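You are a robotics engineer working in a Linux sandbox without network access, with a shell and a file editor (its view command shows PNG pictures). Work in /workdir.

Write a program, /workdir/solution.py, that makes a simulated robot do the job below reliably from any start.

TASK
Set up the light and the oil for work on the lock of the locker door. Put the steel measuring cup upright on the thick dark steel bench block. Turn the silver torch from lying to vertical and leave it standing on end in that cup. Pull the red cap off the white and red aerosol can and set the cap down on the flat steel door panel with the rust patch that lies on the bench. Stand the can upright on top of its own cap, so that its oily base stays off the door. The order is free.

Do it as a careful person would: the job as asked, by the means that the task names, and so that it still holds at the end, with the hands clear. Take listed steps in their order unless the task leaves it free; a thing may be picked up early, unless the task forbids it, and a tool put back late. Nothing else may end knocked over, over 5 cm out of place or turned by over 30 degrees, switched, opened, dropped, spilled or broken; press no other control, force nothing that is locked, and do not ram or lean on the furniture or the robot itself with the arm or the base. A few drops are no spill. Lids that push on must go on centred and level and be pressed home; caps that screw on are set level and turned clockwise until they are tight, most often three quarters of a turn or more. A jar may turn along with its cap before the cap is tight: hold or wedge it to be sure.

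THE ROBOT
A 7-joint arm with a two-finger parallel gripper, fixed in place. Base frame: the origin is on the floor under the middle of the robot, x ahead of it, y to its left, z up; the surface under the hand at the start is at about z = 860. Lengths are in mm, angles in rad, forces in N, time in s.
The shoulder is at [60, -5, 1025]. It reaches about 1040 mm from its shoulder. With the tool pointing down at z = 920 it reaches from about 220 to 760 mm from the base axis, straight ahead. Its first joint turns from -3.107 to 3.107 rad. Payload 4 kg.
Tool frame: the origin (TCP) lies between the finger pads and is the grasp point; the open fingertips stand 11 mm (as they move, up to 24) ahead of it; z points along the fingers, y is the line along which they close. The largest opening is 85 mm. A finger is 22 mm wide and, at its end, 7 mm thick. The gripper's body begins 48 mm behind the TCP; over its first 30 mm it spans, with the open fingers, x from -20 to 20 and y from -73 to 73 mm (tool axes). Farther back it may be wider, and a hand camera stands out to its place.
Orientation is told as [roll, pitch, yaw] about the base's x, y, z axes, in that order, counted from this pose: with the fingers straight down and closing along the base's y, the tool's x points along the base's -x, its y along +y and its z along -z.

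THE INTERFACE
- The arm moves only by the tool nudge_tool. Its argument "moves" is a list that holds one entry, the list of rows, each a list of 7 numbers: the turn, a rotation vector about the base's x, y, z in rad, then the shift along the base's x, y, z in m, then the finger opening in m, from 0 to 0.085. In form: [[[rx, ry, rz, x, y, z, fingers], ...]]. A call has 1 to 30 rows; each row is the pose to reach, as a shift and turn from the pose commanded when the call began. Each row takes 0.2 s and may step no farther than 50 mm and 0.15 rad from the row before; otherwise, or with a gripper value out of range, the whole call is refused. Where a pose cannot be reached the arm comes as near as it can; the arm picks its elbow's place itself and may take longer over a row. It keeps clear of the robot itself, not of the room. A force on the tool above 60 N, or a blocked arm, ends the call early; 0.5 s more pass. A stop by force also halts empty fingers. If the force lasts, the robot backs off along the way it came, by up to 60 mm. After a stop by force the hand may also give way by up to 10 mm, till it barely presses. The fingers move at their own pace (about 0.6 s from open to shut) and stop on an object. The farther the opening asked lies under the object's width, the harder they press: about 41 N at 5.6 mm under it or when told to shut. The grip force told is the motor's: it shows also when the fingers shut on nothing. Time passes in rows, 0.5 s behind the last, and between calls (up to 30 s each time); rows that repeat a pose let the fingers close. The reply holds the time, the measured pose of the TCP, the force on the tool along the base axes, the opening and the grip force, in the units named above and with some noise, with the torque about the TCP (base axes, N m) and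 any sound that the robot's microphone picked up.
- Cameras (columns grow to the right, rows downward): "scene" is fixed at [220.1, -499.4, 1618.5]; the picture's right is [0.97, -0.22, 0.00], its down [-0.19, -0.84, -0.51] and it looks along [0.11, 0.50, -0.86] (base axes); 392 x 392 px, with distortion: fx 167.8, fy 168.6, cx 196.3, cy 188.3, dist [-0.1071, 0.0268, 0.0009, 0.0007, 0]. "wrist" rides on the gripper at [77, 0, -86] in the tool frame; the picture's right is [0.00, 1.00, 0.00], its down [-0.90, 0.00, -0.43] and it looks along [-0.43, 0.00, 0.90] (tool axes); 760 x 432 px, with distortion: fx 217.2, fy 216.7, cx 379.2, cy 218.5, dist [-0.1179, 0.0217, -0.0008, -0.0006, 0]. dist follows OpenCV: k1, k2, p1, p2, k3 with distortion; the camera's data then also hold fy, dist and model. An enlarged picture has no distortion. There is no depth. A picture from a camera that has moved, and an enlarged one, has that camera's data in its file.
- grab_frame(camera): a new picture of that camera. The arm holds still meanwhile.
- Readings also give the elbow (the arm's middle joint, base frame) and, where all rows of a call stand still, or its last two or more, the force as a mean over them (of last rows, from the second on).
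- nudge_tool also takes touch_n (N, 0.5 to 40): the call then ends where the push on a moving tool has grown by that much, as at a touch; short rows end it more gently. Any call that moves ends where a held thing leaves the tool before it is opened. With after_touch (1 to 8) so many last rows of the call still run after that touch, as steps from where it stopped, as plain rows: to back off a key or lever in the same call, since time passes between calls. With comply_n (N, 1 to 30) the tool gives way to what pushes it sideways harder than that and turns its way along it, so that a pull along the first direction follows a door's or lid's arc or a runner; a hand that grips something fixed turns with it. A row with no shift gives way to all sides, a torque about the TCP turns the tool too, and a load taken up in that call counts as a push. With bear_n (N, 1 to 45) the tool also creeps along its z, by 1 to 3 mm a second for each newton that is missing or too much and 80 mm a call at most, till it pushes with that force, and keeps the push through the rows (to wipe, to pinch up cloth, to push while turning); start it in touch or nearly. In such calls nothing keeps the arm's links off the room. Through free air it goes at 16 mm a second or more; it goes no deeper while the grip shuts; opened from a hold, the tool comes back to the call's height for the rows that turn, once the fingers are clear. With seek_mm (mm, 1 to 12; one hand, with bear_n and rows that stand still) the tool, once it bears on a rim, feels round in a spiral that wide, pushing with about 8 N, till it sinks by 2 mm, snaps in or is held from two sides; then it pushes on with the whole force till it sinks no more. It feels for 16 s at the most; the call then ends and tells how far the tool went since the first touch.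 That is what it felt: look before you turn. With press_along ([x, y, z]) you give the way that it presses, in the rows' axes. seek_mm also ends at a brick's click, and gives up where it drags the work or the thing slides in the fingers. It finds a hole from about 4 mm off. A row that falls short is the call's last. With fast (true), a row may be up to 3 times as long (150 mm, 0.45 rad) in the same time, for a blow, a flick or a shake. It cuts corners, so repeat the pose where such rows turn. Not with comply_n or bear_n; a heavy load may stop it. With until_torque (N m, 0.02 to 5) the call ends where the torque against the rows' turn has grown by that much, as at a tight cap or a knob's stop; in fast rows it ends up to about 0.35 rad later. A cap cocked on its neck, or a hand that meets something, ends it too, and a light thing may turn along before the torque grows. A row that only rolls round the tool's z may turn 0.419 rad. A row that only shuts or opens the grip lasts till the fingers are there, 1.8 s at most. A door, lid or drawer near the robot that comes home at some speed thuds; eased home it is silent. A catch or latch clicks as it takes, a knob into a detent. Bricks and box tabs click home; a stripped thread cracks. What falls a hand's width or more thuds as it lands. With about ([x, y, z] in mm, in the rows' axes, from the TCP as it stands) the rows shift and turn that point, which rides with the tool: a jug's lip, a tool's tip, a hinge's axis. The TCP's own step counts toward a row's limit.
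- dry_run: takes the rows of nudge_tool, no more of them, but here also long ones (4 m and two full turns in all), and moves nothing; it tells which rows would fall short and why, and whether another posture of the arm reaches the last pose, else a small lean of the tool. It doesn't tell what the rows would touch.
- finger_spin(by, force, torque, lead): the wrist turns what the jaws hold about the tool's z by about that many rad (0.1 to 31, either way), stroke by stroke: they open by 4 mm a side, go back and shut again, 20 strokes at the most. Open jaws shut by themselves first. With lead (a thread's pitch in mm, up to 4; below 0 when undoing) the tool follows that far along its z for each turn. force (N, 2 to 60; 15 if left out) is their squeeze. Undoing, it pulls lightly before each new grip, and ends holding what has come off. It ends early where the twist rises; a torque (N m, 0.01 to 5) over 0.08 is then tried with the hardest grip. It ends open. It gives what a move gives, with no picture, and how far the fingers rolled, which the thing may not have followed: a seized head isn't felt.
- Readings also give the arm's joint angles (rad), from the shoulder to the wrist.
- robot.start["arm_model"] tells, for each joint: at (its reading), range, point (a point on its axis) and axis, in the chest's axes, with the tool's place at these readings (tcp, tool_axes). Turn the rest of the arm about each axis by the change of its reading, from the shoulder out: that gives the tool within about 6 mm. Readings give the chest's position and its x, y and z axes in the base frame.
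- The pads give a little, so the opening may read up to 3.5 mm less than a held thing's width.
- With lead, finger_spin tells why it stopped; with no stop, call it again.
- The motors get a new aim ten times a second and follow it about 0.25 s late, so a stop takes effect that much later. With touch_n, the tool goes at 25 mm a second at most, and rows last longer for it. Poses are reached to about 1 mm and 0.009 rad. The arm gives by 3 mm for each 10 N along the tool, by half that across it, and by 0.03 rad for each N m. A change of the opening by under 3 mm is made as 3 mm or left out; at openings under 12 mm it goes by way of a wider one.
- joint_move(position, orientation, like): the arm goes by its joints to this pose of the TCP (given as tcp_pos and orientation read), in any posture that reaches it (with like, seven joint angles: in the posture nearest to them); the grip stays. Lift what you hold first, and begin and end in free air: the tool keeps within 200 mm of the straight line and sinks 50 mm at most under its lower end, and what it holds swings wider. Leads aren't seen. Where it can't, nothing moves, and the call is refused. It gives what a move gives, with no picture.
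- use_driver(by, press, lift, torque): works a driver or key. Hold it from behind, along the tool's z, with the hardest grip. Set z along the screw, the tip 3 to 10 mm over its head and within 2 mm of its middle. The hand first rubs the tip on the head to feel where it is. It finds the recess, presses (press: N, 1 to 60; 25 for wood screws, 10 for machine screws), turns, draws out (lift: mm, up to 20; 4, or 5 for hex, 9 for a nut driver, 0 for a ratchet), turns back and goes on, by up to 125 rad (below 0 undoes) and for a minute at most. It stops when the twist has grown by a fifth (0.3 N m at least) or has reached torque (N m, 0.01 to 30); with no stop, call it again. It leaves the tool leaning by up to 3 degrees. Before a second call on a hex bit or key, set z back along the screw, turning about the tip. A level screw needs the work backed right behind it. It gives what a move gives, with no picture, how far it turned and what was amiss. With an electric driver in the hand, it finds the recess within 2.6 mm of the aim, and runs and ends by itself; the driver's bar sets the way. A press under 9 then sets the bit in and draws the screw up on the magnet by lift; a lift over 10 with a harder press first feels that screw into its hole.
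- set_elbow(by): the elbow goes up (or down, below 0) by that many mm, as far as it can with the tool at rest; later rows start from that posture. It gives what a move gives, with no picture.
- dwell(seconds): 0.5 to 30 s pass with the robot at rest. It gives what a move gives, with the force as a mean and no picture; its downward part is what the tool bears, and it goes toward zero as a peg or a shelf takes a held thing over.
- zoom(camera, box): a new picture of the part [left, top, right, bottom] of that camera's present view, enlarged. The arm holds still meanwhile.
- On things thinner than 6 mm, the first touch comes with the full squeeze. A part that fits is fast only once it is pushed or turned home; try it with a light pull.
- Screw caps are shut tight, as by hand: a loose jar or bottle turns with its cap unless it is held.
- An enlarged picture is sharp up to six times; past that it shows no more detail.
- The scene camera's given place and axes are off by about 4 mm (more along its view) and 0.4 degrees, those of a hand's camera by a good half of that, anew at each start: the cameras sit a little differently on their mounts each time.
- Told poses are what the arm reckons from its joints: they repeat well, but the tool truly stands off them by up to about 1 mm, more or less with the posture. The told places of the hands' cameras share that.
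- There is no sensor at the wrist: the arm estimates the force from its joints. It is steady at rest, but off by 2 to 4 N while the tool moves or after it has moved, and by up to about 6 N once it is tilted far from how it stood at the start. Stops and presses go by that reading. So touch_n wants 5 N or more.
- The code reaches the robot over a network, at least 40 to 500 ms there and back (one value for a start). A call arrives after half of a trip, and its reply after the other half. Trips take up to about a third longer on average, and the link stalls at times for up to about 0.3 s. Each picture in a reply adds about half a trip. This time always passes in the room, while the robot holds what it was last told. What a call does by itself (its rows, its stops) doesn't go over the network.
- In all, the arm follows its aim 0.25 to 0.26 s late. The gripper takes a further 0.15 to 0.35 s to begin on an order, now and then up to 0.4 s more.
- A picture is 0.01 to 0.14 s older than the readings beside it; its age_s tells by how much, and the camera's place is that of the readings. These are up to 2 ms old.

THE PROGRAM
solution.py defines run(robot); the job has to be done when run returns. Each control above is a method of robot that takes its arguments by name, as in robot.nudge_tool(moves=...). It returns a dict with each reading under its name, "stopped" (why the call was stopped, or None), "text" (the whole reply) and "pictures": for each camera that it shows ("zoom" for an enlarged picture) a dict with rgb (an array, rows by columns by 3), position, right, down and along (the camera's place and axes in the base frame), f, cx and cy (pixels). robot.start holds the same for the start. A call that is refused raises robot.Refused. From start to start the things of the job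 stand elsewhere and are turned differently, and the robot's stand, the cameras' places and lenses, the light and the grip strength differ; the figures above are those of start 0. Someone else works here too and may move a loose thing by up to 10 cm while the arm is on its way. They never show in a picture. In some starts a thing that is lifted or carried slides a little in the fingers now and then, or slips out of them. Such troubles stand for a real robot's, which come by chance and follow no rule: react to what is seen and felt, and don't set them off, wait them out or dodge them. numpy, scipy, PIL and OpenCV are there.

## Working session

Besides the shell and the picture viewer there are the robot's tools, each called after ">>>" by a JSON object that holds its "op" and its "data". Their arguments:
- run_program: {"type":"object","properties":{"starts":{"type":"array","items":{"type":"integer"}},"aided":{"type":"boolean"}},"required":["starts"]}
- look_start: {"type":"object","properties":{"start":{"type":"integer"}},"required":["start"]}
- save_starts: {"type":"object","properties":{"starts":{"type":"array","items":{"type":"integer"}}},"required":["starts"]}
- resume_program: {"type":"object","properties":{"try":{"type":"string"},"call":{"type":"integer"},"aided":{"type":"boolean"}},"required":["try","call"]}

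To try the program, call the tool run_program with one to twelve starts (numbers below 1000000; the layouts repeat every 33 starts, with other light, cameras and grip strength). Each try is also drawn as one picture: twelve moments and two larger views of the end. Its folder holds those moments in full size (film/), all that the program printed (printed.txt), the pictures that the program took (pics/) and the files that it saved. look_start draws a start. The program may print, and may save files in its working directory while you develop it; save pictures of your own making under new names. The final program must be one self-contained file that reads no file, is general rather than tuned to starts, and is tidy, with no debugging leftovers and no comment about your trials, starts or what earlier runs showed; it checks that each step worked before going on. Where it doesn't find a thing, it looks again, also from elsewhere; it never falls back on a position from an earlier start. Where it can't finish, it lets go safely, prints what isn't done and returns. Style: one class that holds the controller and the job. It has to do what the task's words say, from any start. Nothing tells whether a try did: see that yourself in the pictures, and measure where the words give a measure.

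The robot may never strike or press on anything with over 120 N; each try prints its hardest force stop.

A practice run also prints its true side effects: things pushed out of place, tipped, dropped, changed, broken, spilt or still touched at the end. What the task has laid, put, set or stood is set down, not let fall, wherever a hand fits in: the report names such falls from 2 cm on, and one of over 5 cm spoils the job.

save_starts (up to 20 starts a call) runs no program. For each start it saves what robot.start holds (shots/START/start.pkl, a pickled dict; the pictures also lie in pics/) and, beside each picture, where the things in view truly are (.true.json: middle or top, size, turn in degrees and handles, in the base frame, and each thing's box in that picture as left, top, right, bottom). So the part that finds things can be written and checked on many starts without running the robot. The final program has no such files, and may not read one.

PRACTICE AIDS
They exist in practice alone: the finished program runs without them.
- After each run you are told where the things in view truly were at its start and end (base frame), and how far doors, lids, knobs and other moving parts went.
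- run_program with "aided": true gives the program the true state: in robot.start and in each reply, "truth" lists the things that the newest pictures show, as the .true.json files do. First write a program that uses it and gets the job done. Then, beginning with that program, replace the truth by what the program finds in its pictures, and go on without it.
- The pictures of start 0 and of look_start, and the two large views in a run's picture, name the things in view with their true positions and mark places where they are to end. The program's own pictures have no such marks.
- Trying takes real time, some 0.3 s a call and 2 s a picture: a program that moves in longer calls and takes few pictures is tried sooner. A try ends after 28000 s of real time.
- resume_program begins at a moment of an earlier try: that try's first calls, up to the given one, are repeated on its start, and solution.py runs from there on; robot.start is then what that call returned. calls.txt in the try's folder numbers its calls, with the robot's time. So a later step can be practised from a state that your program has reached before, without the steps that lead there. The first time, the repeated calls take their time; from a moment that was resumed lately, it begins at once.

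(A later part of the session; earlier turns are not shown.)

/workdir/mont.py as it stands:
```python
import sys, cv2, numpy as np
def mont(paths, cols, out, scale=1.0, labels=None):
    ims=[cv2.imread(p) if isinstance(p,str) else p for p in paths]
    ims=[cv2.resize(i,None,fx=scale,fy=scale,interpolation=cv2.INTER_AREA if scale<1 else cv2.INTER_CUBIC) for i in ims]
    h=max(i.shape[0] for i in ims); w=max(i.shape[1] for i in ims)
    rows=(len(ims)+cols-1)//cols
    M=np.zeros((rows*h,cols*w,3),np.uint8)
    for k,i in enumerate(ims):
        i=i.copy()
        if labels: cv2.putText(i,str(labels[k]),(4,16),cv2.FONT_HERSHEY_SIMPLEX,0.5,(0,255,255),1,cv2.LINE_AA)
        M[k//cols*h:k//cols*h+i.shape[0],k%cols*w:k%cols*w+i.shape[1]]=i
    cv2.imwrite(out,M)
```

>>> {"op": "run_program", "data": {"starts": [0], "aided": true}}

```text
start 0: the program ran to its end; ended at 30 s after 31 calls; force stops 0; side effects: lubricant can/cap is still touched; picture: runs/003_start0/film.png
truly, at the start (base frame, mm): measuring cup middle [434.0, -324.0, 886.0], turned 158.0 degrees; steel bench block middle [408.0, 73.0, 885.0], turned 57.0 degrees; torch middle [359.0, -523.0, 882.0], turned 73.0 degrees; penetrating oil can middle [418.0, -86.0, 941.0], turned -134.0 degrees; locker box door panel middle [685.0, 76.0, 870.0], turned -92.0 degrees; lid middle [418.0, -86.0, 1013.0], turned -134.0 degrees
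truly, at the end (base frame, mm): measuring cup middle [434.0, -324.0, 886.0], turned 158.0 degrees; steel bench block middle [408.0, 73.0, 885.0], turned 57.0 degrees; torch middle [359.0, -523.0, 882.0], turned 73.0 degrees; penetrating oil can middle [418.0, -86.0, 1046.0], turned -133.0 degrees; locker box door panel middle [685.0, 76.0, 870.0], turned -92.0 degrees; lid middle [419.0, -86.0, 1118.0], turned -133.0 degrees; screw tray middle [635.0, -250.0, 869.0], turned -90.0 degrees; screwdriver middle [657.0, -406.0, 872.0], turned -10.0 degrees; locker box door stop middle [833.0, 8.0, 985.0], turned to 40.0 degrees (shut -45.0, open 60.0)
truly, parts that move: locker box door stop turns from -45 (shut) to 60 (open) degrees: 40 at the start, 40 to 40 on the way, 40 at the end; locker box hinge turns from 0 (shut) to 95 (open) degrees: 0 at the start, 0 to 0 on the way, 0 at the end
'down': array([-0.1913, -0.8364, -0.5136]), 'along': array([ 0.1145,  0.5007, -0.858 ]), 'f': 1302.3, 'cx': 33.2, 'cy': 261.1, 'age_s': 0.049, 'rgb': (392, 392, 3)}
move [ 418.  -86. 1120.] time: 29.1 | tcp_pos: [417.9, -86.1, 1120.7] | orientation: [-0.005, 0.0, 0.0] | wrist_force: [-1.5, -0.8, -3.6] | ft_torque: [0.06, -0.22, -0.12] | width: 66.0 | grasp_force: 38.8 | joint angles: [-1.129, 0.709, -1.82, 1.454, 0.714, 1.824, 2.587] | elbow: [162.9, -248.8, 1348.1] | joints allow a turn about the tool's z of: [6.283, -0.698] | chest position: [-0.2, -0.1, 1024.8] | chest axes: [[1.0, 0.0, 0.0], [0.0, 1.0, 0.0], [0.0, 0.0, 1.0]] []
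7.76 times; it has an f, cx and cy of its own
{'position': array([ 220.1, -499.4, 1618.5]), 'right': array([ 0.9748, -0.2229,  0.    ]), 'down': array([-0.1913, -0.8364, -0.5136]), 'along': array([ 0.1145,  0.5007, -0.858 ]), 'f': 1302.3, 'cx': 33.2, 'cy': 261.1, 'age_s': 0.042, 'rgb': (392, 392, 3)}
[{'name': 'measuring cup', 'centre': [434.0, -324.0, 886.0], 'size': [165.0, 78.0, 52.0], 'yaw': 158.0, 'tilt': 0, 'foot_top_z': [860.0, 912.0], 'handles': [[388.0, -306.0, 910.0]]}, {'name': 'steel bench block', 'centre': [408.0, 73.0, 885.0], 'size': [160.0, 110.0, 50.0], 'yaw': 57.0, 'tilt': 0, 'foot_top_z': [860.0, 910.0]}, {'name': 'torch', 'centre': [359.0, -523.0, 882.0], 'size': [167.0, 44.0, 44.0], 'yaw': 73.0, 'tilt': 0, 'foot_top_z': [860.0, 904.0], 'handles': [[353.0, -546.0, 878.0]]}, {'name': 'penetrating oil can', 'centre': [418.0, -86.0, 1046.0], 'size': [66.0, 66.0, 162.0], 'yaw': -133.0, 'tilt': 0, 'foot_top_z': [965.0, 1127.0]}, {'name': 'locker box door panel', 'centre': [685.0, 76.0, 870.0], 'size': [307.0, 20.0, 201.0], 'yaw': -92.0, 'tilt': 90, 'foot_top_z': [860.0, 880.0]}, {'name': 'lid', 'centre': [419.0, -86.0, 1119.0], 'size': [66.0, 66.0, 46.0], 'yaw': -133.0, 'tilt': 0, 'foot_top_z': [1095.0, 1142.0]}, {'name': 'spare locker key', 'centre': [610.0, -135.0, 862.0], 'size': [68.0, 22.0, 4.0], 'yaw': -20.0, 'tilt': 0, 'foot_top_z': [860.0, 864.0]}, {'name': 'screw tray', 'centre': [635.0, -250.0, 869.0], 'size': [120.0, 90.0, 18.0], 'yaw': -90.0, 'tilt': 0, 'foot_top_z': [860.0, 878.0]}, {'name': 'screwdriver', 'centre': [657.0, -406.0, 872.0], 'size': [205.0, 25.0, 25.0], 'yaw': -10.0, 'tilt': 0, 'foot_top_z': [859.0, 885.0]}, {'name': 'locker box door stop', 'centre': [833.0, 8.0, 985.0], 'moves': 'turns', 'axis': [0.0, 0.0, -1.0], 'pivot': [838.0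, 14.0, 882.0], 'now': 40.0, 'shut_open': [-45.0, 60.0]}]
```

```bash
cd /workdir; ls -R runs/003_start0 | head -70; cut -c1-420 runs/003_start0/printed.txt; cat runs/003_start0/calls.txt | cut -c1-150
```

```text
runs/003_start0:
calls.txt
film
film.png
pics
printed.txt
solution.py

runs/003_start0/film:
00_0s.png
01_5s.png
02_10s.png
03_10s.png
04_11s.png
05_12s.png
06_17s.png
07_23s.png
08_27s.png
09_27s.png
10_29s.png
11_30s.png

runs/003_start0/pics:
000_scene.json
000_scene.png
000_wrist.json
000_wrist.png
002_wrist.json
002_wrist.png
003_zoom.json
003_zoom.png
006_wrist.json
006_wrist.png
007_zoom.json
007_zoom.png
009_wrist.json
009_wrist.png
010_zoom.json
010_zoom.png
011_scene.json
011_scene.png
012_zoom.json
012_zoom.png
013_scene.json
013_scene.png
014_zoom.json
014_zoom.png
015_scene.json
015_scene.png
016_zoom.json
016_zoom.png
030_scene.json
030_scene.png
031_zoom.json
031_zoom.png
033_scene.json
033_scene.png
034_zoom.json
034_zoom.png
/workdir/runs/003_start0 ['.link', 'solution.py', 'printed.txt', 'pics']
[{'name': 'measuring cup', 'centre': [434.0, -324.0, 886.0], 'size': [165.0, 78.0, 52.0], 'yaw': 158.0, 'tilt': 0, 'foot_top_z': [860.0, 912.0], 'handles': [[388.0, -306.0, 910.0]]}, {'name': 'steel bench block', 'centre': [408.0, 73.0, 885.0], 'size': [160.0, 110.0, 50.0], 'yaw': 57.0, 'tilt': 0, 'foot_top_z': [860.0, 910.0]}, {'name': 'torch', 'centre': [359.0, -523.0, 882.0], 'size': [167.0, 44.0, 44.0], 'yaw': 73
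move [ 359. -523. 1120.] time: 4.3 | tcp_pos: [375.6, -270.9, 1162.6] | orientation: [-0.002, -0.002, -0.002] | wrist_force: [-3.1, -1.2, 1.0] | ft_torque: [0.28, -0.44, -0.08] | width: 85.1 | grasp_force: 0.1 | joint angles: [-1.391, 0.801, -1.868, 1.171, 0.89, 2.051, 3.065] | elbow: [99.9, -296.1, 1321.9] | out of reach, approached as far as the arm can: row 12 (row 12: joint 6, 7 at its end (1 is at the shoulder);
2.32 times; it has an f, cx and cy of its own
{'position': array([ 299.4, -271.5, 1249.4]), 'right': array([ 9.0e-04,  1.0e+00, -2.1e-03]), 'down': array([9.019e-01, 1.000e-04, 4.320e-01]), 'along': array([ 0.432 , -0.0022, -0.9019]), 'f': 504.0, 'cx': 757.3, 'cy': 382.1, 'age_s': 0.034, 'rgb': (434, 760, 3)}
move [ 434. -324. 1120.] time: 6.2 | tcp_pos: [388.7, -281.1, 1150.9] | orientation: [0.0, -0.002, -0.009] | wrist_force: [-4.5, -2.3, 2.4] | ft_torque: [0.29, -0.72, 0.07] | width: 85.1 | grasp_force: 0.0 | joint angles: [-1.354, 0.841, -1.862, 1.155, 0.939, 2.053, 3.06] | elbow: [112.9, -305.1, 1310.1] | out of reach, approached as far as the arm can: row 1 (row 1: joint 6, 7 at its end (1 is at the shoulder); shor
2.58 times; it has an f, cx and cy of its own
{'position': array([ 311.5, -281.7, 1238.5]), 'right': array([ 0.0089,  1.    , -0.0019]), 'down': array([ 0.9012, -0.0072,  0.4334]), 'along': array([ 0.4334, -0.0056, -0.9012]), 'f': 560.3, 'cx': 447.2, 'cy': 285.1, 'age_s': 0.052, 'rgb': (434, 760, 3)}
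move [ 418.  -86. 1120.] time: 9.1 | tcp_pos: [417.9, -85.9, 1120.8] | orientation: [-0.007, -0.004, 0.0] | wrist_force: [-1.6, -1.2, 1.6] | ft_torque: [0.07, -0.3, 0.0] | width: 85.1 | grasp_force: 0.1 | joint angles: [-1.129, 0.712, -1.829, 1.459, 0.719, 1.826, 2.58] | elbow: [162.9, -250.1, 1347.0] | joints allow a turn about the tool's z of: [6.283, -0.698] | chest position: [-0.2, -0.1, 1024.8] | chest axes: [[1
2.59 times; it has an f, cx and cy of its own
{'position': array([ 340.6,  -86.8, 1207.8]), 'right': array([-5.0e-04,  1.0e+00, -4.4e-03]), 'down': array([0.9012, 0.0023, 0.4333]), 'along': array([ 0.4333, -0.0038, -0.9012]), 'f': 563.0, 'cx': 377.3, 'cy': 318.3, 'age_s': 0.041, 'rgb': (434, 760, 3)}
7.76 times; it has an f, cx and cy of its own
{'position': array([ 220.1, -499.4, 1618.5]), 'right': array([ 0.9748, -0.2229,  0.    ]), 'down': array([-0.1913, -0.8364, -0.5136]), 'along': array([ 0.1145,  0.5007, -0.858 ]), 'f': 1302.3, 'cx': 33.2, 'cy': 261.1, 'age_s': 0.048, 'rgb': (392, 392, 3)}
7.55 times; it has an f, cx and cy of its own
{'position': array([ 220.1, -499.4, 1618.5]), 'right': array([ 0.9748, -0.2229,  0.    ]), 'down': array([-0.1913, -0.8364, -0.5136]), 'along': array([ 0.1145,  0.5007, -0.858 ]), 'f': 1267.2, 'cx': -96.0, 'cy': -124.9, 'age_s': 0.049, 'rgb': (392, 392, 3)}
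5.81 times; it has an f, cx and cy of its own
{'position': array([ 220.1, -499.4, 1618.5]), 'right': array([ 0.9748, -0.2229,  0.    ]), 'down': array([-0.1913, -0.8364, -0.5136]), 'along': array([ 0.1145,  0.5007, -0.858 ]), 'f': 974.5, 'cx': -25.0, 'cy': -379.6, 'age_s': 0.05, 'rgb': (392, 392, 3)}
{'stopped': None, 'text': 'would fall short: row 1 (row 1: joint 6, 7 at its end (1 is at the shoulder); short by 264.0 mm and 0.0 rad; no clear posture reaches the last pose from here)', 'would fall short': 'row 1 (row 1: joint 6, 7 at its end (1 is at the shoulder); short by 264.0 mm and 0.0 rad; no clear posture reaches the last pose from here)', 'truth': [{'name': 'measuring cup', 'centre': [434.0, -324.0, 886.0]
move [ 418.  -86. 1060.] time: 14.3 | tcp_pos: [418.2, -86.3, 1060.1] | orientation: [0.002, -0.003, 0.0] | wrist_force: [-2.6, -0.4, 1.9] | ft_torque: [0.08, -0.44, -0.01] | width: 85.1 | grasp_force: 0.1 | joint angles: [-1.154, 0.78, -1.796, 1.627, 0.761, 1.684, 2.522] | elbow: [165.9, -272.1, 1327.9] | joints allow a turn about the tool's z of: [6.283, -0.873] | chest position: [-0.2, -0.1, 1024.8] | chest axes: 
move [ 418.  -86. 1015.] time: 15.7 | tcp_pos: [418.3, -85.7, 1014.8] | orientation: [0.003, 0.003, 0.0] | wrist_force: [-1.7, -1.3, 1.9] | ft_torque: [0.14, -0.33, -0.07] | width: 85.1 | grasp_force: 0.1 | joint angles: [-1.145, 0.827, -1.745, 1.731, 0.806, 1.59, 2.478] | elbow: [174.9, -283.9, 1313.8] | joints allow a turn about the tool's z of: [6.283, -0.873] | chest position: [-0.1, -0.1, 1024.8] | chest axes: [
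move [ 418.  -86. 1015.] time: 17.1 | tcp_pos: [417.8, -86.1, 1015.2] | orientation: [0.002, -0.003, 0.0] | wrist_force: [-2.9, -0.3, 0.8] | ft_torque: [0.12, -0.49, 0.0] | width: 66.0 | grasp_force: 38.7 | joint angles: [-1.152, 0.827, -1.752, 1.738, 0.81, 1.585, 2.478] | elbow: [172.0, -284.0, 1314.1] | joints allow a turn about the tool's z of: [6.283, -0.873] | chest position: [-0.2, -0.1, 1024.8] | chest axes: [
time: 18.9
tcp_pos: [417.8, -86.1, 1015.2]
orientation: [0.002, -0.003, 0.0]
wrist_force: [-2.6, -0.2, 1.0]
mean force: [-2.75, -0.19, 0.91]
ft_torque: [0.13, -0.47, 0.0]
width: 66.0
grasp_force: 38.8
joint angles: [-1.152, 0.827, -1.752, 1.738, 0.81, 1.585, 2.478]
elbow: [172.0, -284.0, 1314.1]
chest position: [-0.2, -0.1, 1024.8]
chest axes: [[1.0, 0.0, 0.0], [0.0, 1.0, 0.0], [0.0, 0.0, 1.0]]
move [ 418.  -86. 1023.] time: 20.3 | tcp_pos: [417.6, -85.5, 1022.9] | orientation: [-0.005, 0.0, 0.0] | wrist_force: [-2.9, -1.1, -3.8] | ft_torque: [0.11, -0.44, -0.01] | width: 66.0 | grasp_force: 38.5 | joint angles: [-1.147, 0.813, -1.756, 1.721, 0.801, 1.604, 2.482] | elbow: [171.9, -279.9, 1319.0] | joints allow a turn about the tool's z of: [6.283, -0.873] | chest position: [-0.2, -0.1, 1024.8] | chest axes:
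move [ 418.  -86. 1031.] time: 21.7 | tcp_pos: [418.8, -86.2, 1031.0] | orientation: [0.003, -0.001, 0.0] | wrist_force: [-3.1, -1.3, -3.5] | ft_torque: [0.07, -0.43, -0.01] | width: 66.0 | grasp_force: 38.7 | joint angles: [-1.152, 0.81, -1.766, 1.696, 0.791, 1.62, 2.496] | elbow: [169.9, -280.1, 1320.0] | joints allow a turn about the tool's z of: [6.283, -0.873] | chest position: [-0.2, -0.1, 1024.8] | chest axes:
move [ 418.  -86. 1039.] time: 23.1 | tcp_pos: [417.9, -86.0, 1038.7] | orientation: [0.002, -0.001, 0.0] | wrist_force: [-2.5, -0.8, -3.2] | ft_torque: [0.01, -0.36, -0.06] | width: 66.0 | grasp_force: 38.3 | joint angles: [-1.154, 0.801, -1.775, 1.681, 0.78, 1.635, 2.505] | elbow: [168.9, -277.0, 1322.1] | joints allow a turn about the tool's z of: [6.283, -0.873] | chest position: [-0.2, -0.1, 1024.8] | chest axes
move [ 418.  -86. 1047.] time: 24.5 | tcp_pos: [418.0, -86.7, 1047.1] | orientation: [-0.003, 0.009, 0.0] | wrist_force: [-2.5, -2.0, -3.2] | ft_torque: [0.32, -0.38, -0.06] | width: 66.0 | grasp_force: 38.8 | joint angles: [-1.143, 0.791, -1.772, 1.651, 0.771, 1.665, 2.515] | elbow: [169.9, -273.0, 1325.2] | joints allow a turn about the tool's z of: [6.283, -0.873] | chest position: [-0.2, -0.1, 1024.8] | chest axe
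move [ 418.  -86. 1055.] time: 25.7 | tcp_pos: [417.4, -85.6, 1055.1] | orientation: [0.003, -0.002, 0.0] | wrist_force: [-1.9, -0.5, -1.5] | ft_torque: [0.08, -0.3, -0.07] | width: 66.0 | grasp_force: 38.6 | joint angles: [-1.155, 0.782, -1.791, 1.641, 0.761, 1.67, 2.52] | elbow: [165.9, -271.9, 1328.2] | joints allow a turn about the tool's z of: [6.283, -0.873] | chest position: [-0.2, -0.1, 1024.8] | chest axes: 
move [ 418.  -86. 1063.] time: 26.9 | tcp_pos: [418.1, -85.8, 1062.7] | orientation: [0.001, -0.002, 0.0] | wrist_force: [-1.7, -1.4, -2.4] | ft_torque: [0.05, -0.34, -0.18] | width: 66.0 | grasp_force: 39.2 | joint angles: [-1.154, 0.773, -1.794, 1.62, 0.756, 1.688, 2.529] | elbow: [164.9, -269.9, 1330.2] | joints allow a turn about the tool's z of: [6.283, -0.873] | chest position: [-0.2, -0.1, 1024.8] | chest axes
7.76 times; it has an f, cx and cy of its own
{'position': array([ 220.1, -499.4, 1618.5]), 'right': array([ 0.9748, -0.2229,  0.    ]), 'down': array([-0.1913, -0.8364, -0.5136]), 'along': array([ 0.1145,  0.5007, -0.858 ]), 'f': 1302.3, 'cx': 33.2, 'cy': 261.1, 'age_s': 0.049, 'rgb': (392, 392, 3)}
move [ 418.  -86. 1120.] time: 29.1 | tcp_pos: [417.9, -86.1, 1120.7] | orientation: [-0.005, 0.0, 0.0] | wrist_force: [-1.5, -0.8, -3.6] | ft_torque: [0.06, -0.22, -0.12] | width: 66.0 | grasp_force: 38.8 | joint angles: [-1.129, 0.709, -1.82, 1.454, 0.714, 1.824, 2.587] | elbow: [162.9, -248.8, 1348.1] | joints allow a turn about the tool's z of: [6.283, -0.698] | chest position: [-0.2, -0.1, 1024.8] | chest axes: 
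7.76 times; it has an f, cx and cy of its own
{'position': array([ 220.1, -499.4, 1618.5]), 'right': array([ 0.9748, -0.2229,  0.    ]), 'down': array([-0.1913, -0.8364, -0.5136]), 'along': array([ 0.1145,  0.5007, -0.858 ]), 'f': 1302.3, 'cx': 33.2, 'cy': 261.1, 'age_s': 0.042, 'rgb': (392, 392, 3)}
[{'name': 'measuring cup', 'centre': [434.0, -324.0, 886.0], 'size': [165.0, 78.0, 52.0], 'yaw': 158.0, 'tilt': 0, 'foot_top_z': [860.0, 912.0], 'handles': [[388.0, -306.0, 910.0]]}, {'name': 'steel bench block', 'centre': [408.0, 73.0, 885.0], 'size': [160.0, 110.0, 50.0], 'yaw': 57.0, 'tilt': 0, 'foot_top_z': [860.0, 910.0]}, {'name': 'torch', 'centre': [359.0, -523.0, 882.0], 'size': [167.0, 44.0, 44.0], 'yaw': 73
1 4.3 s nudge_tool
2 4.6 s grab_frame
3 5.1 s zoom
4 6.2 s nudge_tool
5 6.5 s grab_frame
6 7.0 s zoom
7 9.1 s nudge_tool
8 9.4 s grab_frame
9 9.8 s zoom
10 10.3 s grab_frame
11 10.7 s zoom
12 11.2 s grab_frame
13 11.6 s zoom
14 12.0 s grab_frame
15 12.5 s zoom
16 12.9 s dry_run
17 14.3 s nudge_tool
18 15.7 s nudge_tool
19 17.1 s nudge_tool
20 18.9 s dwell
21 20.3 s nudge_tool
22 21.7 s nudge_tool
23 23.1 s nudge_tool
24 24.5 s nudge_tool
25 25.7 s nudge_tool
26 26.9 s nudge_tool
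27 27.1 s grab_frame
28 27.6 s zoom
29 29.1 s nudge_tool
30 29.4 s grab_frame
31 29.9 s zoom
```

View /workdir/runs/003_start0/film.png

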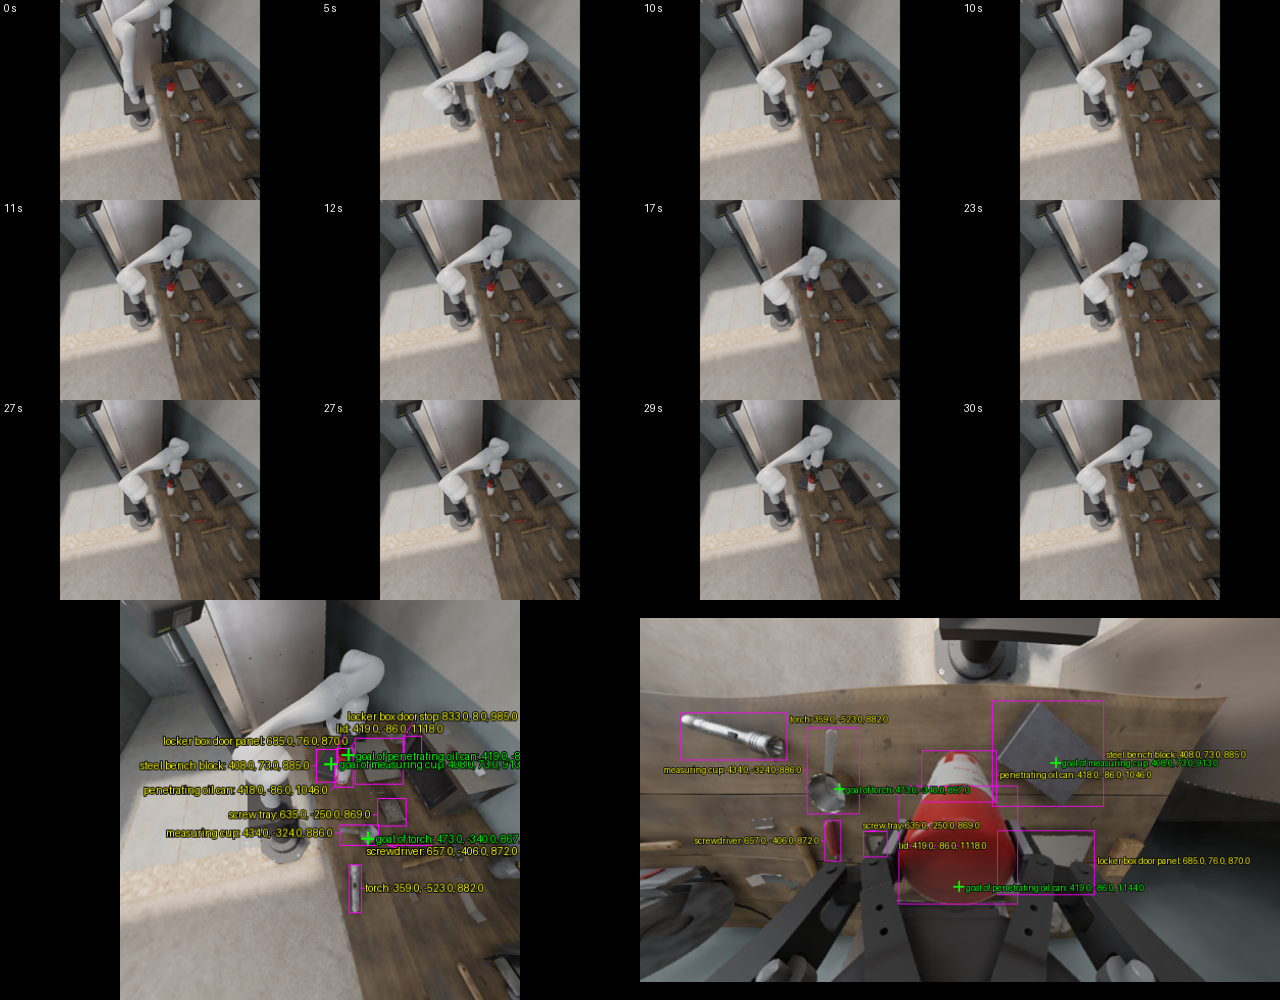

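```bash
cd /workdir; python3 -c "
from mont import *
d='runs/003_start0/pics/'
mont([d+f'{n}_zoom.png' for n in ['003','007','010']]+[np.hstack([cv2.imread(d+'012_zoom.png')[:,:380],cv2.imread(d+'034_zoom.png')[:,:380]])],2,'v/a.png',1)
"
```

```text
(no output)
```

View /workdir/v/a.png

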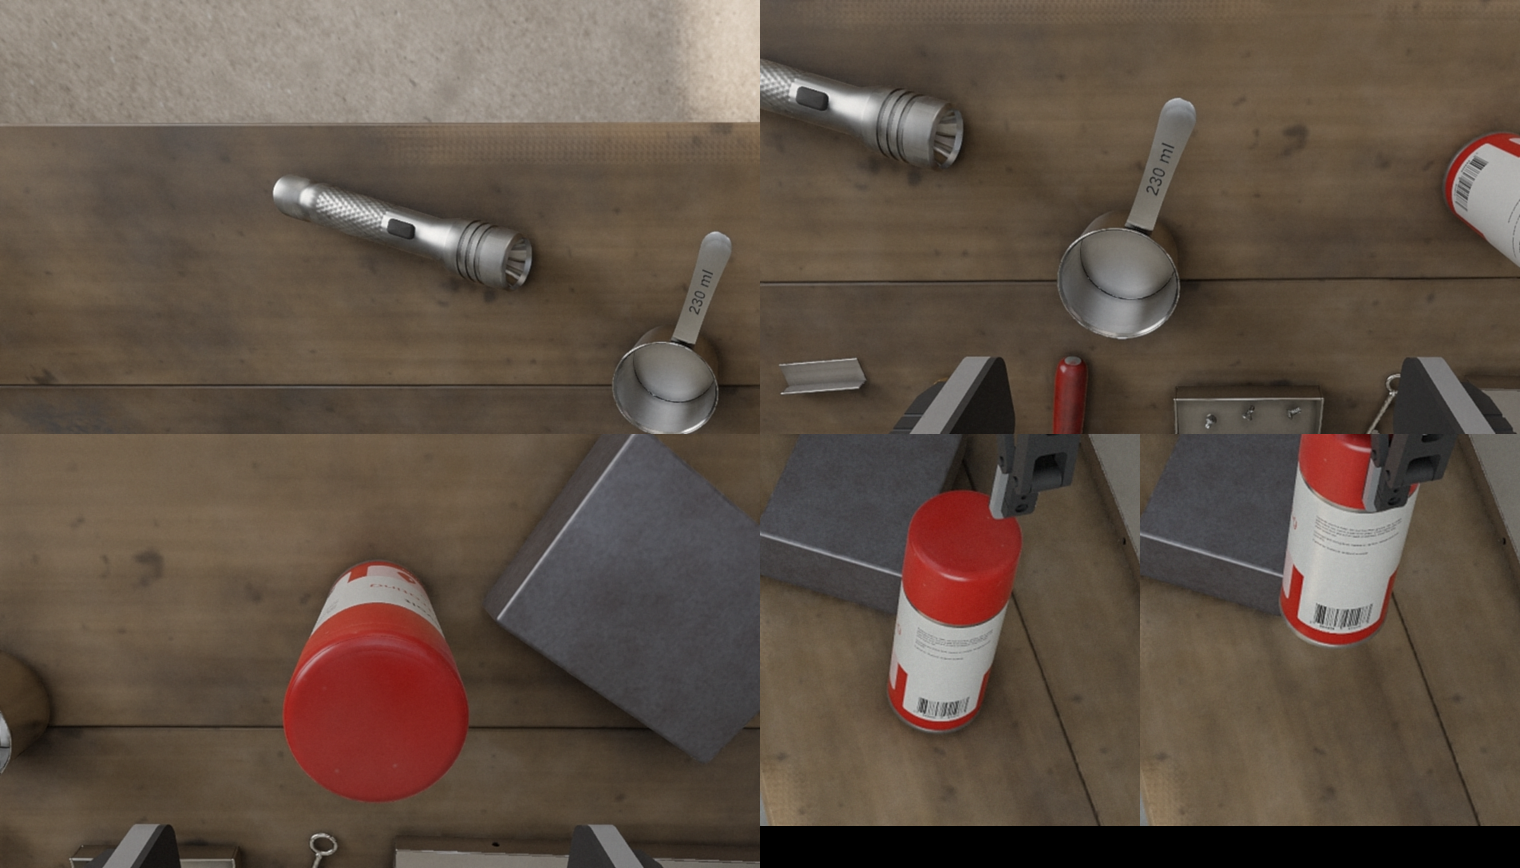

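```bash
cd /workdir; cat > devlib.py <<'E'
import numpy as np, time, os, pickle
from scipy.spatial.transform import Rotation as Rot
R0=np.diag([-1.,1,-1])
def Rof(r): return Rot.from_euler('xyz',r['orientation']).as_matrix()@R0
def rpy(R): return [float(a) for a in Rot.from_matrix(R@R0).as_euler('xyz')]
def tool(yaw,tilt=0):
    return Rot.from_euler('z',yaw).as_matrix()@Rot.from_euler('y',-tilt).as_matrix()@R0
def rv(v): return Rot.from_rotvec(v).as_matrix()
class C:
    def __init__(s,robot):
        s.r=robot; s.last=robot.start; s.w=robot.start['width'] if robot.start['grasp_force']<5 else 0
        s.w=min(s.w,85)
        s.watch=['lid','penetrating oil can']
    def T(s): return {t['name']:t for t in s.last['truth']}
    def show(s,tag=''):
        r=s.last; T=s.T() if 'truth' in r else {}
        print('%-8s t%.1f'%(tag,r['time']),r['tcp_pos'],r['orientation'],'F',r['wrist_force'],'M',r['ft_torque'],'w',r['width'],r['grasp_force'],r['stopped'] or '',
          *['| %s %s y%d t%d'%(n[:3],[int(a) for a in T[n]['centre']],T[n]['yaw'],T[n]['tilt']) for n in s.watch if n in T],
          *[l for l in r['text'].split('\n') if l.split(':')[0] not in('time','tcp_pos','orientation','wrist_force','ft_torque','width','grasp_force','joint angles','elbow','chest position','chest axes','mean force',"joints allow a turn about the tool's z of")])
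    def rows(s,rows,tag='rows',**k):
        s.last=s.r.nudge_tool(moves=[[[float(x) for x in r] for r in rows]],**k); s.show(tag); return s.last
    def move(s,p,R=None,w=None,step=40,astep=0.13,tag='move',**k):
        p0=np.array(s.last['tcp_pos']); Ra=Rof(s.last)
        if R is None: R=Ra
        if w is not None: s.w=w
        v=Rot.from_matrix(R@Ra.T).as_rotvec(); d=np.array(p)-p0
        n=int(max(1,np.ceil(np.linalg.norm(d)/step),np.ceil(np.linalg.norm(v)/astep)))
        return s.rows([[*(v*i/n),*(d*i/n/1000),s.w/1000] for i in range(1,n+1)],tag,**k)
    def grip(s,w):
        s.w=w; return s.rows([[0,0,0,0,0,0,w/1000]]*2,'grip')
    def dwell(s,t):
        s.last=s.r.dwell(seconds=t); s.show('dwell'); return s.last
    def jm(s,p,R,like=None):
        k={} if like is None else {'like':[float(a) for a in like]}
        s.last=s.r.joint_move(position=[float(a) for a in p],orientation=rpy(R),**k); s.show('jm'); print(s.last['joint angles']); return s.last
    def zoom(s,cam,P,half):
        p=s.r.grab_frame(camera=cam)['pictures'][cam]
        d=np.array(P)-p['position']; x,y=d@p['right']/(d@p['along']),d@p['down']/(d@p['along'])
        r2=x*x+y*y;k=1+p['dist'][0]*r2+p['dist'][1]*r2*r2
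        u,v=p['cx']+p['f']*x*k,p['cy']+p['fy']*y*k
        return s.r.zoom(camera=cam,box=[int(u-half),int(v-half),int(u+half),int(v+half)])
E
cat > solution.py <<'E'
import sys; sys.path.insert(0,'/workdir')
from devlib import *
def run(robot):
    c=C(robot)
    P=np.array(c.T()['lid']['centre'])
    az=np.arctan2(P[1],P[0]-60)
    R=tool(az+np.pi)
    c.jm([P[0],P[1],1150],R,like=[az,0.3,0,1.3,0,1.5,0])
    robot.grab_frame(camera='wrist')
    c.move([P[0],P[1],1035],R)
    print('light high grip')
    c.dwell(1)
    c.grip(64.5)
    c.move([P[0],P[1],1043],R,step=2)
    c.dwell(3)
    print('twist')
    for k in range(2):
        c.move([P[0],P[1],1043],tool(az+np.pi+0.4),astep=0.14)
        c.move([P[0],P[1],1043],tool(az+np.pi),astep=0.14)
    c.move([P[0],P[1],1035],R,step=2)
    c.grip(0)
    print('finger_spin')
    c.last=robot.finger_spin(by=-1.5,force=15,lead=-3); c.show('spin')
    c.move([P[0],P[1],1035],R,w=85)
    c.grip(0)
    print('jerk')
    c.rows([[0,0,0,0,0,0.15,0],[0,0,0,0,0,0.15,0]],fast=True)
    c.dwell(1)
    c.zoom('scene',c.T()['lid']['centre'],30)
E
```

```text
(no output)
```

>>> {"op": "run_program", "data": {"starts": [0,2,3,4], "aided": true}}

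```text
start 0: the program ran to its end; ended at 46 s after 20 calls; force stops 0; side effects: lubricant can/cap is still touched; picture: runs/004_start0/film.png
truly, at the start (base frame, mm): measuring cup middle [434.0, -324.0, 886.0], turned 158.0 degrees; steel bench block middle [408.0, 73.0, 885.0], turned 57.0 degrees; torch middle [359.0, -523.0, 882.0], turned 73.0 degrees; penetrating oil can middle [418.0, -86.0, 941.0], turned -134.0 degrees; locker box door panel middle [685.0, 76.0, 870.0], turned -92.0 degrees; lid middle [418.0, -86.0, 1013.0], turned -134.0 degrees
truly, at the end (base frame, mm): measuring cup middle [434.0, -324.0, 886.0], turned 158.0 degrees; steel bench block middle [408.0, 73.0, 885.0], turned 57.0 degrees; torch middle [359.0, -523.0, 882.0], turned 73.0 degrees; penetrating oil can middle [420.0, -86.0, 1091.0], turned -47.0 degrees; locker box door panel middle [685.0, 76.0, 870.0], turned -92.0 degrees; lid middle [420.0, -87.0, 1163.0], turned -47.0 degrees; spare locker key middle [610.0, -135.0, 862.0], turned -20.0 degrees; screw tray middle [635.0, -250.0, 869.0], turned -90.0 degrees; hinge screw middle [656.0, -289.0, 865.0], turned 80.0 degrees
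truly, parts that move: locker box door stop turns from -45 (shut) to 60 (open) degrees: 40 at the start, 40 to 40 on the way, 40 at the end
034.6] [0.002, 0.002, 2.909] F [-1.0, -1.5, 1.5] M [0.15, -0.12, -0.06] w 65.1 0.5  | lid [418, -86, 1013] y-134 t0 | pen [418, -86, 941] y-134 t0
move     t15.4 [418.1, -85.8, 1043.7] [-0.007, 0.002, 2.901] F [-3.6, -1.3, 1.4] M [0.16, -0.56, -0.05] w 65.1 0.2  | lid [418, -86, 1013] y-135 t0 | pen [418, -86, 941] y-135 t0
dwell    t19.2 [418.1, -85.8, 1043.7] [-0.007, 0.0, 2.901] F [-3.5, -1.3, 1.7] M [0.15, -0.55, -0.05] w 65.1 0.5  | lid [418, -86, 1013] y-135 t0 | pen [418, -86, 941] y-135 t0
twist
move     t20.6 [417.7, -86.2, 1042.9] [0.0, -0.005, -2.974] F [-2.2, 0.4, 2.8] M [0.06, -0.26, -0.04] w 65.5 2.1  | lid [416, -86, 1013] y-121 t0 | pen [416, -86, 941] y-121 t0
move     t22.0 [417.9, -86.9, 1042.8] [0.002, 0.005, 2.901] F [-3.1, -2.0, 1.3] M [0.12, -0.56, 0.08] w 65.5 0.2  | lid [415, -86, 1013] y-133 t0 | pen [415, -86, 941] y-133 t0
move     t23.4 [418.0, -85.0, 1042.9] [0.004, -0.003, -2.972] F [-2.9, -1.9, 0.7] M [0.18, -0.39, 0.04] w 65.5 1.4  | lid [417, -85, 1013] y-119 t0 | pen [417, -85, 941] y-119 t0
move     t24.8 [418.1, -86.6, 1043.0] [-0.007, -0.004, 2.899] F [-2.1, -2.7, 0.3] M [0.31, -0.18, -0.12] w 65.5 1.4  | lid [420, -87, 1013] y-133 t0 | pen [420, -87, 941] y-133 t0
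move     t26.6 [418.3, -85.7, 1035.0] [0.002, -0.002, 2.909] F [-2.8, -3.4, 1.4] M [0.22, -0.34, 0.11] w 65.5 0.9  | lid [421, -86, 1013] y-133 t0 | pen [421, -87, 941] y-133 t0
grip     t28.5 [418.2, -86.2, 1035.0] [0.0, 0.005, 2.91] F [-2.6, -2.2, 1.4] M [0.16, -0.34, -0.01] w 65.5 36.0  | lid [421, -87, 1013] y-133 t0 | pen [421, -87, 941] y-133 t0
finger_spin
spin     t35.8 [417.7, -85.6, 1036.0] [0.005, -0.003, -1.873] F [-3.4, -2.2, 0.2] M [0.26, -0.52, -0.19] w 80.5 0.1  | lid [421, -83, 1013] y-47 t0 | pen [421, -83, 941] y-47 t0 fingers rolled: -1.501 strokes: 2
move     t39.0 [417.6, -85.7, 1035.0] [0.0, 0.0, 2.906] F [-2.1, -0.5, 0.4] M [0.06, -0.34, 0.05] w 85.1 0.1  | lid [421, -83, 1013] y-47 t0 | pen [421, -83, 941] y-47 t0
grip     t41.3 [417.6, -85.6, 1035.3] [0.0, 0.0, 2.906] F [-1.6, 0.4, -0.2] M [0.0, -0.25, -0.01] w 64.9 40.5  | lid [420, -86, 1013] y-47 t1 | pen [420, -85, 941] y-47 t1
jerk
rows     t42.8 [418.3, -86.5, 1184.9] [0.0, -0.002, 2.906] F [-2.5, -0.2, -1.8] M [0.0, -0.4, -0.08] w 64.9 40.6  | lid [420, -87, 1163] y-47 t1 | pen [420, -86, 1091] y-47 t1
dwell    t44.6 [418.2, -86.5, 1185.0] [0.0, 0.0, 2.906] F [-2.5, -0.1, -1.8] M [-0.01, -0.39, -0.07] w 64.9 40.8  | lid [420, -87, 1163] y-47 t1 | pen [420, -86, 1091] y-47 t1

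start 2: the program ran to its end; ended at 39 s after 20 calls; force stops 0; side effects: lubricant can/cap is still touched; picture: runs/004_start2/film.png
truly, at the start (base frame, mm): measuring cup middle [511.0, 148.0, 886.0], turned -65.0 degrees; steel bench block middle [124.0, 544.0, 885.0], turned -118.0 degrees; torch middle [794.0, -176.0, 882.0], turned 44.0 degrees; penetrating oil can middle [409.0, 253.0, 941.0], turned -62.0 degrees; locker box door panel middle [466.0, 574.0, 870.0], turned -47.0 degrees; lid middle [409.0, 253.0, 1013.0], turned -62.0 degrees
truly, at the end (base frame, mm): measuring cup middle [511.0, 148.0, 886.0], turned -65.0 degrees; steel bench block middle [124.0, 544.0, 885.0], turned -118.0 degrees; torch middle [794.0, -176.0, 882.0], turned 44.0 degrees; penetrating oil can middle [407.0, 255.0, 1092.0], turned 27.0 degrees; locker box door panel middle [466.0, 574.0, 870.0], turned -47.0 degrees; lid middle [408.0, 254.0, 1164.0], turned 27.0 degrees; spare locker key middle [562.0, 371.0, 862.0], turned 25.0 degrees; screw tray middle [661.0, 308.0, 869.0], turned -45.0 degrees
truly, parts that move: middle bench drawer slides from 0 (shut) to 320 (open) mm: 0 at the start, 0 to 0 on the way, 0 at the end; locker box door stop turns from -45 (shut) to 60 (open) degrees: 40 at the start, 40 to 40 on the way, 40 at the end; locker box hinge turns from 0 (shut) to 95 (open) degrees: 0 at the start, 0 to 0 on the way, 0 at the end
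1.6 [409.1, 252.8, 1034.7] [-0.004, 0.002, -2.518] F [0.7, -1.1, -0.5] M [0.33, 0.3, 0.1] w 65.5 0.8  | lid [409, 253, 1013] y-62 t0 | pen [409, 253, 941] y-62 t0
move     t13.1 [409.3, 252.6, 1043.1] [-0.004, 0.002, -2.518] F [0.3, -1.0, -2.3] M [0.15, 0.28, 0.06] w 65.1 0.6  | lid [409, 253, 1013] y-62 t0 | pen [409, 253, 941] y-62 t0
dwell    t16.7 [409.3, 252.7, 1043.0] [-0.004, 0.002, -2.518] F [0.4, -1.1, -1.7] M [0.15, 0.28, 0.06] w 65.1 0.5  | lid [409, 253, 1013] y-62 t0 | pen [409, 253, 941] y-62 t0
twist
move     t17.9 [408.8, 253.1, 1043.1] [0.005, 0.002, -2.108] F [0.4, -2.5, 1.2] M [0.28, 0.21, -0.08] w 65.5 1.1  | lid [409, 254, 1013] y-48 t0 | pen [409, 254, 941] y-48 t0
move     t19.1 [409.4, 253.7, 1043.0] [0.004, -0.005, -2.52] F [0.1, -2.7, 0.4] M [0.42, 0.18, 0.08] w 65.5 0.9  | lid [411, 255, 1013] y-60 t0 | pen [410, 255, 941] y-60 t0
move     t20.2 [408.4, 252.7, 1043.1] [0.0, 0.003, -2.112] F [-0.6, -1.8, 0.4] M [0.25, 0.16, 0.07] w 65.5 1.1  | lid [410, 256, 1013] y-47 t0 | pen [410, 256, 941] y-47 t0
move     t21.4 [409.4, 253.0, 1042.5] [-0.004, -0.002, -2.517] F [-0.4, -0.5, 0.6] M [0.18, -0.07, 0.11] w 65.5 1.0  | lid [415, 258, 1013] y-59 t0 | pen [415, 258, 941] y-59 t0
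move     t22.7 [409.6, 252.8, 1035.6] [-0.003, -0.001, -2.513] F [0.2, 0.1, 1.3] M [0.17, 0.16, 0.2] w 65.5 1.6  | lid [416, 258, 1013] y-59 t0 | pen [416, 258, 941] y-59 t0
grip     t24.0 [409.2, 252.9, 1035.7] [0.002, -0.002, -2.506] F [-0.4, -0.7, 0.9] M [0.08, 0.11, 0.15] w 65.5 30.4  | lid [416, 258, 1013] y-59 t0 | pen [415, 258, 941] y-59 t0
finger_spin
spin     t31.5 [409.2, 252.3, 1035.6] [0.003, 0.002, -1.011] F [-0.2, -2.7, 0.1] M [0.43, 0.18, -0.02] w 80.5 0.1  | lid [404, 260, 1013] y27 t0 | pen [404, 260, 941] y27 t0 fingers rolled: -1.501 strokes: 2
move     t34.5 [408.5, 253.1, 1035.5] [-0.003, 0.002, -2.515] F [0.0, -2.2, 0.9] M [0.42, -0.03, 0.05] w 85.1 0.1  | lid [404, 260, 1013] y27 t0 | pen [404, 260, 941] y27 t0
grip     t36.5 [409.0, 254.0, 1036.1] [-0.004, -0.002, -2.512] F [-1.2, -0.8, 3.9] M [0.51, 0.1, 0.12] w 65.1 35.2  | lid [409, 255, 1014] y27 t2 | pen [407, 257, 942] y27 t2
jerk
rows     t37.8 [408.7, 252.9, 1185.1] [0.002, -0.003, -2.513] F [-0.8, -1.3, -2.9] M [0.19, 0.03, -0.05] w 65.1 34.7  | lid [408, 254, 1163] y27 t2 | pen [407, 256, 1091] y27 t2
dwell    t39.3 [408.6, 253.0, 1185.8] [0.0, -0.003, -2.512] F [-0.8, -1.3, -3.2] M [0.18, 0.02, -0.07] w 65.1 34.4  | lid [408, 254, 1164] y27 t2 | pen [407, 256, 1092] y27 t2

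start 3: the program ran to its end; ended at 43 s after 20 calls; force stops 0; side effects: lubricant can/cap is still touched; picture: runs/004_start3/film.png
truly, at the start (base frame, mm): measuring cup middle [524.0, 108.0, 886.0], turned -147.0 degrees; steel bench block middle [153.0, 464.0, 885.0], turned 42.0 degrees; torch middle [649.0, -89.0, 882.0], turned 99.0 degrees; penetrating oil can middle [438.0, 223.0, 941.0], turned 25.0 degrees; locker box door panel middle [501.0, 539.0, 870.0], turned -47.0 degrees; lid middle [438.0, 223.0, 1013.0], turned 25.0 degrees
truly, at the end (base frame, mm): measuring cup middle [524.0, 108.0, 886.0], turned -147.0 degrees; steel bench block middle [153.0, 464.0, 885.0], turned 42.0 degrees; torch middle [649.0, -89.0, 882.0], turned 99.0 degrees; penetrating oil can middle [438.0, 231.0, 1093.0], turned 101.0 degrees; locker box door panel middle [501.0, 539.0, 870.0], turned -47.0 degrees; lid middle [442.0, 225.0, 1164.0], turned 101.0 degrees; spare locker key middle [597.0, 336.0, 862.0], turned 25.0 degrees; screw tray middle [697.0, 272.0, 869.0], turned -45.0 degrees; hinge screw middle [739.0, 260.0, 865.0], turned 125.0 degrees
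truly, parts that move: locker box hinge turns from 0 (shut) to 95 (open) degrees: 0 at the start, 0 to 0 on the way, 0 at the end
 941] y25 t0
grip     t13.3 [437.6, 222.9, 1035.6] [0.0, -0.002, -2.604] F [0.6, -0.2, -0.7] M [0.29, 0.19, 0.06] w 65.7 1.4  | lid [439, 223, 1013] y25 t0 | pen [439, 223, 941] y25 t0
move     t14.8 [438.8, 222.8, 1042.4] [0.002, 0.0, -2.613] F [-0.3, -0.4, -1.9] M [0.18, -0.06, 0.05] w 65.7 0.4  | lid [440, 223, 1013] y24 t0 | pen [440, 223, 941] y24 t0
dwell    t18.5 [438.8, 222.8, 1042.4] [0.0, -0.002, -2.613] F [0.1, -0.3, -1.0] M [0.2, -0.07, 0.05] w 65.7 0.4  | lid [440, 223, 1013] y24 t0 | pen [440, 223, 941] y24 t0
twist
move     t19.8 [437.7, 222.4, 1043.2] [-0.005, 0.004, -2.203] F [-0.5, -0.8, -1.0] M [0.01, 0.07, 0.1] w 65.7 1.8  | lid [440, 225, 1013] y37 t0 | pen [440, 225, 941] y37 t0
move     t21.0 [437.6, 223.5, 1042.9] [-0.002, 0.0, -2.611] F [1.3, -0.3, -0.4] M [0.29, 0.33, 0.02] w 65.7 1.6  | lid [444, 227, 1013] y25 t0 | pen [444, 227, 941] y25 t0
move     t22.3 [437.8, 222.8, 1043.1] [0.002, 0.0, -2.212] F [1.5, -2.1, -2.3] M [0.43, 0.29, 0.1] w 65.7 0.5  | lid [444, 230, 1013] y36 t0 | pen [444, 230, 941] y36 t0
move     t23.6 [437.9, 223.2, 1043.3] [-0.002, 0.0, -2.608] F [-1.3, -0.9, -0.7] M [0.3, -0.03, 0.09] w 65.2 0.1  | lid [449, 230, 1014] y29 t1 | pen [448, 231, 941] y29 t1
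move     t25.3 [437.7, 223.2, 1034.3] [0.005, -0.002, -2.604] F [-1.0, 0.1, -0.9] M [0.23, -0.02, 0.12] w 65.2 0.2  | lid [449, 230, 1014] y29 t1 | pen [448, 231, 941] y29 t1
grip     t26.6 [437.7, 223.3, 1034.7] [0.007, -0.002, -2.604] F [-0.8, 0.0, -0.5] M [0.22, -0.07, 0.12] w 65.7 25.5  | lid [449, 230, 1014] y29 t1 | pen [448, 231, 941] y29 t1
finger_spin
spin     t33.8 [439.6, 223.9, 1035.8] [0.002, -0.003, -1.107] F [0.3, -0.9, -1.8] M [0.2, 0.12, 0.06] w 79.9 0.0  | lid [431, 231, 1013] y114 t0 | pen [431, 231, 941] y114 t0 fingers rolled: -1.501 strokes: 2
move     t36.9 [437.6, 222.3, 1035.0] [0.0, -0.002, -2.609] F [0.2, 0.0, -1.4] M [0.15, 0.25, 0.13] w 85.3 0.1  | lid [439, 234, 1014] y101 t2 | pen [436, 236, 942] y101 t2
grip     t38.9 [437.3, 223.1, 1035.7] [0.0, -0.002, -2.606] F [0.3, 1.0, 0.8] M [0.03, 0.27, 0.12] w 67.2 28.5  | lid [441, 226, 1015] y101 t5 | pen [438, 231, 943] y101 t5
jerk
rows     t40.3 [437.9, 222.4, 1184.7] [0.0, -0.003, -2.606] F [0.1, -0.8, -5.0] M [0.16, 0.04, 0.15] w 67.2 29.0  | lid [442, 225, 1164] y101 t5 | pen [438, 230, 1092] y101 t5
dwell    t42.0 [437.8, 222.4, 1185.0] [0.0, -0.002, -2.606] F [0.2, -0.8, -4.9] M [0.16, 0.06, 0.15] w 67.2 28.4  | lid [442, 225, 1164] y101 t5 | pen [438, 231, 1093] y101 t5

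start 4: the program ran to its end; ended at 41 s after 20 calls; force stops 0; side effects: lubricant can/cap is still touched; picture: runs/004_start4/film.png
truly, at the start (base frame, mm): measuring cup middle [499.0, 121.0, 886.0], turned 43.0 degrees; steel bench block middle [183.0, 554.0, 885.0], turned 148.0 degrees; torch middle [631.0, -32.0, 882.0], turned 65.0 degrees; penetrating oil can middle [411.0, 212.0, 941.0], turned 173.0 degrees; locker box door panel middle [501.0, 539.0, 870.0], turned -47.0 degrees; lid middle [411.0, 212.0, 1013.0], turned 173.0 degrees
truly, at the end (base frame, mm): measuring cup middle [499.0, 121.0, 886.0], turned 43.0 degrees; steel bench block middle [183.0, 554.0, 885.0], turned 148.0 degrees; torch middle [631.0, -32.0, 882.0], turned 65.0 degrees; penetrating oil can middle [408.0, 215.0, 1091.0], turned -93.0 degrees; locker box door panel middle [501.0, 539.0, 870.0], turned -47.0 degrees; lid middle [410.0, 212.0, 1163.0], turned -93.0 degrees; spare locker key middle [597.0, 336.0, 862.0], turned 25.0 degrees; hinge screw middle [686.0, 313.0, 865.0], turned -105.0 degrees; screw tray middle [696.0, 273.0, 869.0], turned -45.0 degrees; hinge screw middle [711.0, 242.0, 865.0], turned -155.0 degrees; hinge screw middle [705.0, 287.0, 865.0], turned 55.0 degrees
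0, 211.8, 1035.0] [-0.005, 0.0, -2.592] F [0.5, 0.5, -0.5] M [0.17, 0.02, -0.11] w 65.5 0.9  | lid [412, 212, 1013] y173 t0 | pen [412, 212, 941] y173 t0
move     t15.0 [411.4, 212.3, 1043.0] [0.0, 0.003, -2.601] F [1.2, -0.9, 0.3] M [0.02, 0.1, -0.12] w 65.2 0.1  | lid [412, 212, 1013] y174 t0 | pen [412, 212, 941] y174 t0
dwell    t18.5 [411.2, 212.3, 1042.9] [0.002, 0.003, -2.601] F [1.5, -1.0, 1.1] M [0.0, 0.09, -0.12] w 65.2 0.6  | lid [412, 212, 1013] y174 t0 | pen [412, 212, 941] y174 t0
twist
move     t19.7 [410.8, 212.0, 1042.9] [0.003, 0.003, -2.198] F [2.3, -0.2, -0.6] M [0.06, -0.01, -0.08] w 65.5 1.3  | lid [412, 212, 1013] y-166 t0 | pen [412, 213, 941] y-166 t0
move     t20.9 [410.6, 211.4, 1042.9] [-0.002, -0.007, -2.602] F [0.8, -0.2, -0.6] M [0.08, -0.08, -0.15] w 65.5 1.2  | lid [413, 212, 1013] y-179 t0 | pen [413, 212, 941] y-179 t0
move     t22.0 [411.3, 212.8, 1043.1] [0.004, 0.002, -2.196] F [0.7, -0.2, -1.1] M [0.13, -0.07, -0.01] w 65.5 1.1  | lid [414, 215, 1013] y-165 t0 | pen [414, 215, 941] y-165 t0
move     t23.2 [411.2, 211.8, 1043.2] [0.0, 0.002, -2.604] F [2.1, 0.2, -0.1] M [0.16, 0.12, -0.12] w 65.5 1.4  | lid [418, 216, 1013] y-178 t0 | pen [419, 216, 941] y-178 t0
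move     t24.7 [410.7, 211.5, 1034.6] [0.0, 0.0, -2.59] F [1.6, -0.1, -0.3] M [0.07, 0.14, 0.15] w 65.2 0.4  | lid [419, 216, 1013] y-178 t0 | pen [419, 216, 941] y-178 t0
grip     t26.1 [410.7, 211.4, 1035.0] [0.0, 0.0, -2.592] F [1.8, -0.4, 0.6] M [0.04, 0.13, 0.12] w 65.2 32.5  | lid [419, 216, 1013] y-178 t0 | pen [419, 216, 941] y-178 t0
finger_spin
spin     t33.2 [411.5, 210.9, 1035.9] [-0.001, 0.005, -1.096] F [0.7, 0.3, -0.4] M [0.06, 0.04, -0.05] w 80.0 0.0  | lid [406, 219, 1013] y-92 t0 | pen [406, 219, 941] y-92 t0 fingers rolled: -1.501 strokes: 2
move     t36.2 [410.3, 212.3, 1035.2] [-0.002, -0.006, -2.597] F [1.0, -0.5, -0.4] M [0.16, 0.09, -0.05] w 85.1 0.0  | lid [406, 219, 1013] y-92 t0 | pen [406, 219, 941] y-92 t0
grip     t38.1 [410.6, 213.2, 1035.6] [0.002, -0.005, -2.597] F [1.4, 0.4, 2.4] M [-0.03, 0.2, -0.12] w 65.2 36.8  | lid [410, 213, 1014] y-93 t3 | pen [408, 216, 942] y-93 t3
jerk
rows     t39.4 [410.5, 212.3, 1185.0] [0.0, -0.005, -2.597] F [1.3, 0.2, -3.3] M [0.02, -0.05, -0.12] w 65.2 36.8  | lid [410, 212, 1163] y-93 t3 | pen [408, 215, 1091] y-93 t3
dwell    t40.9 [410.5, 212.2, 1185.2] [0.0, -0.005, -2.597] F [1.4, 0.2, -3.2] M [0.02, -0.05, -0.11] w 65.2 36.5  | lid [410, 212, 1163] y-93 t3 | pen [408, 215, 1091] y-93 t3
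```

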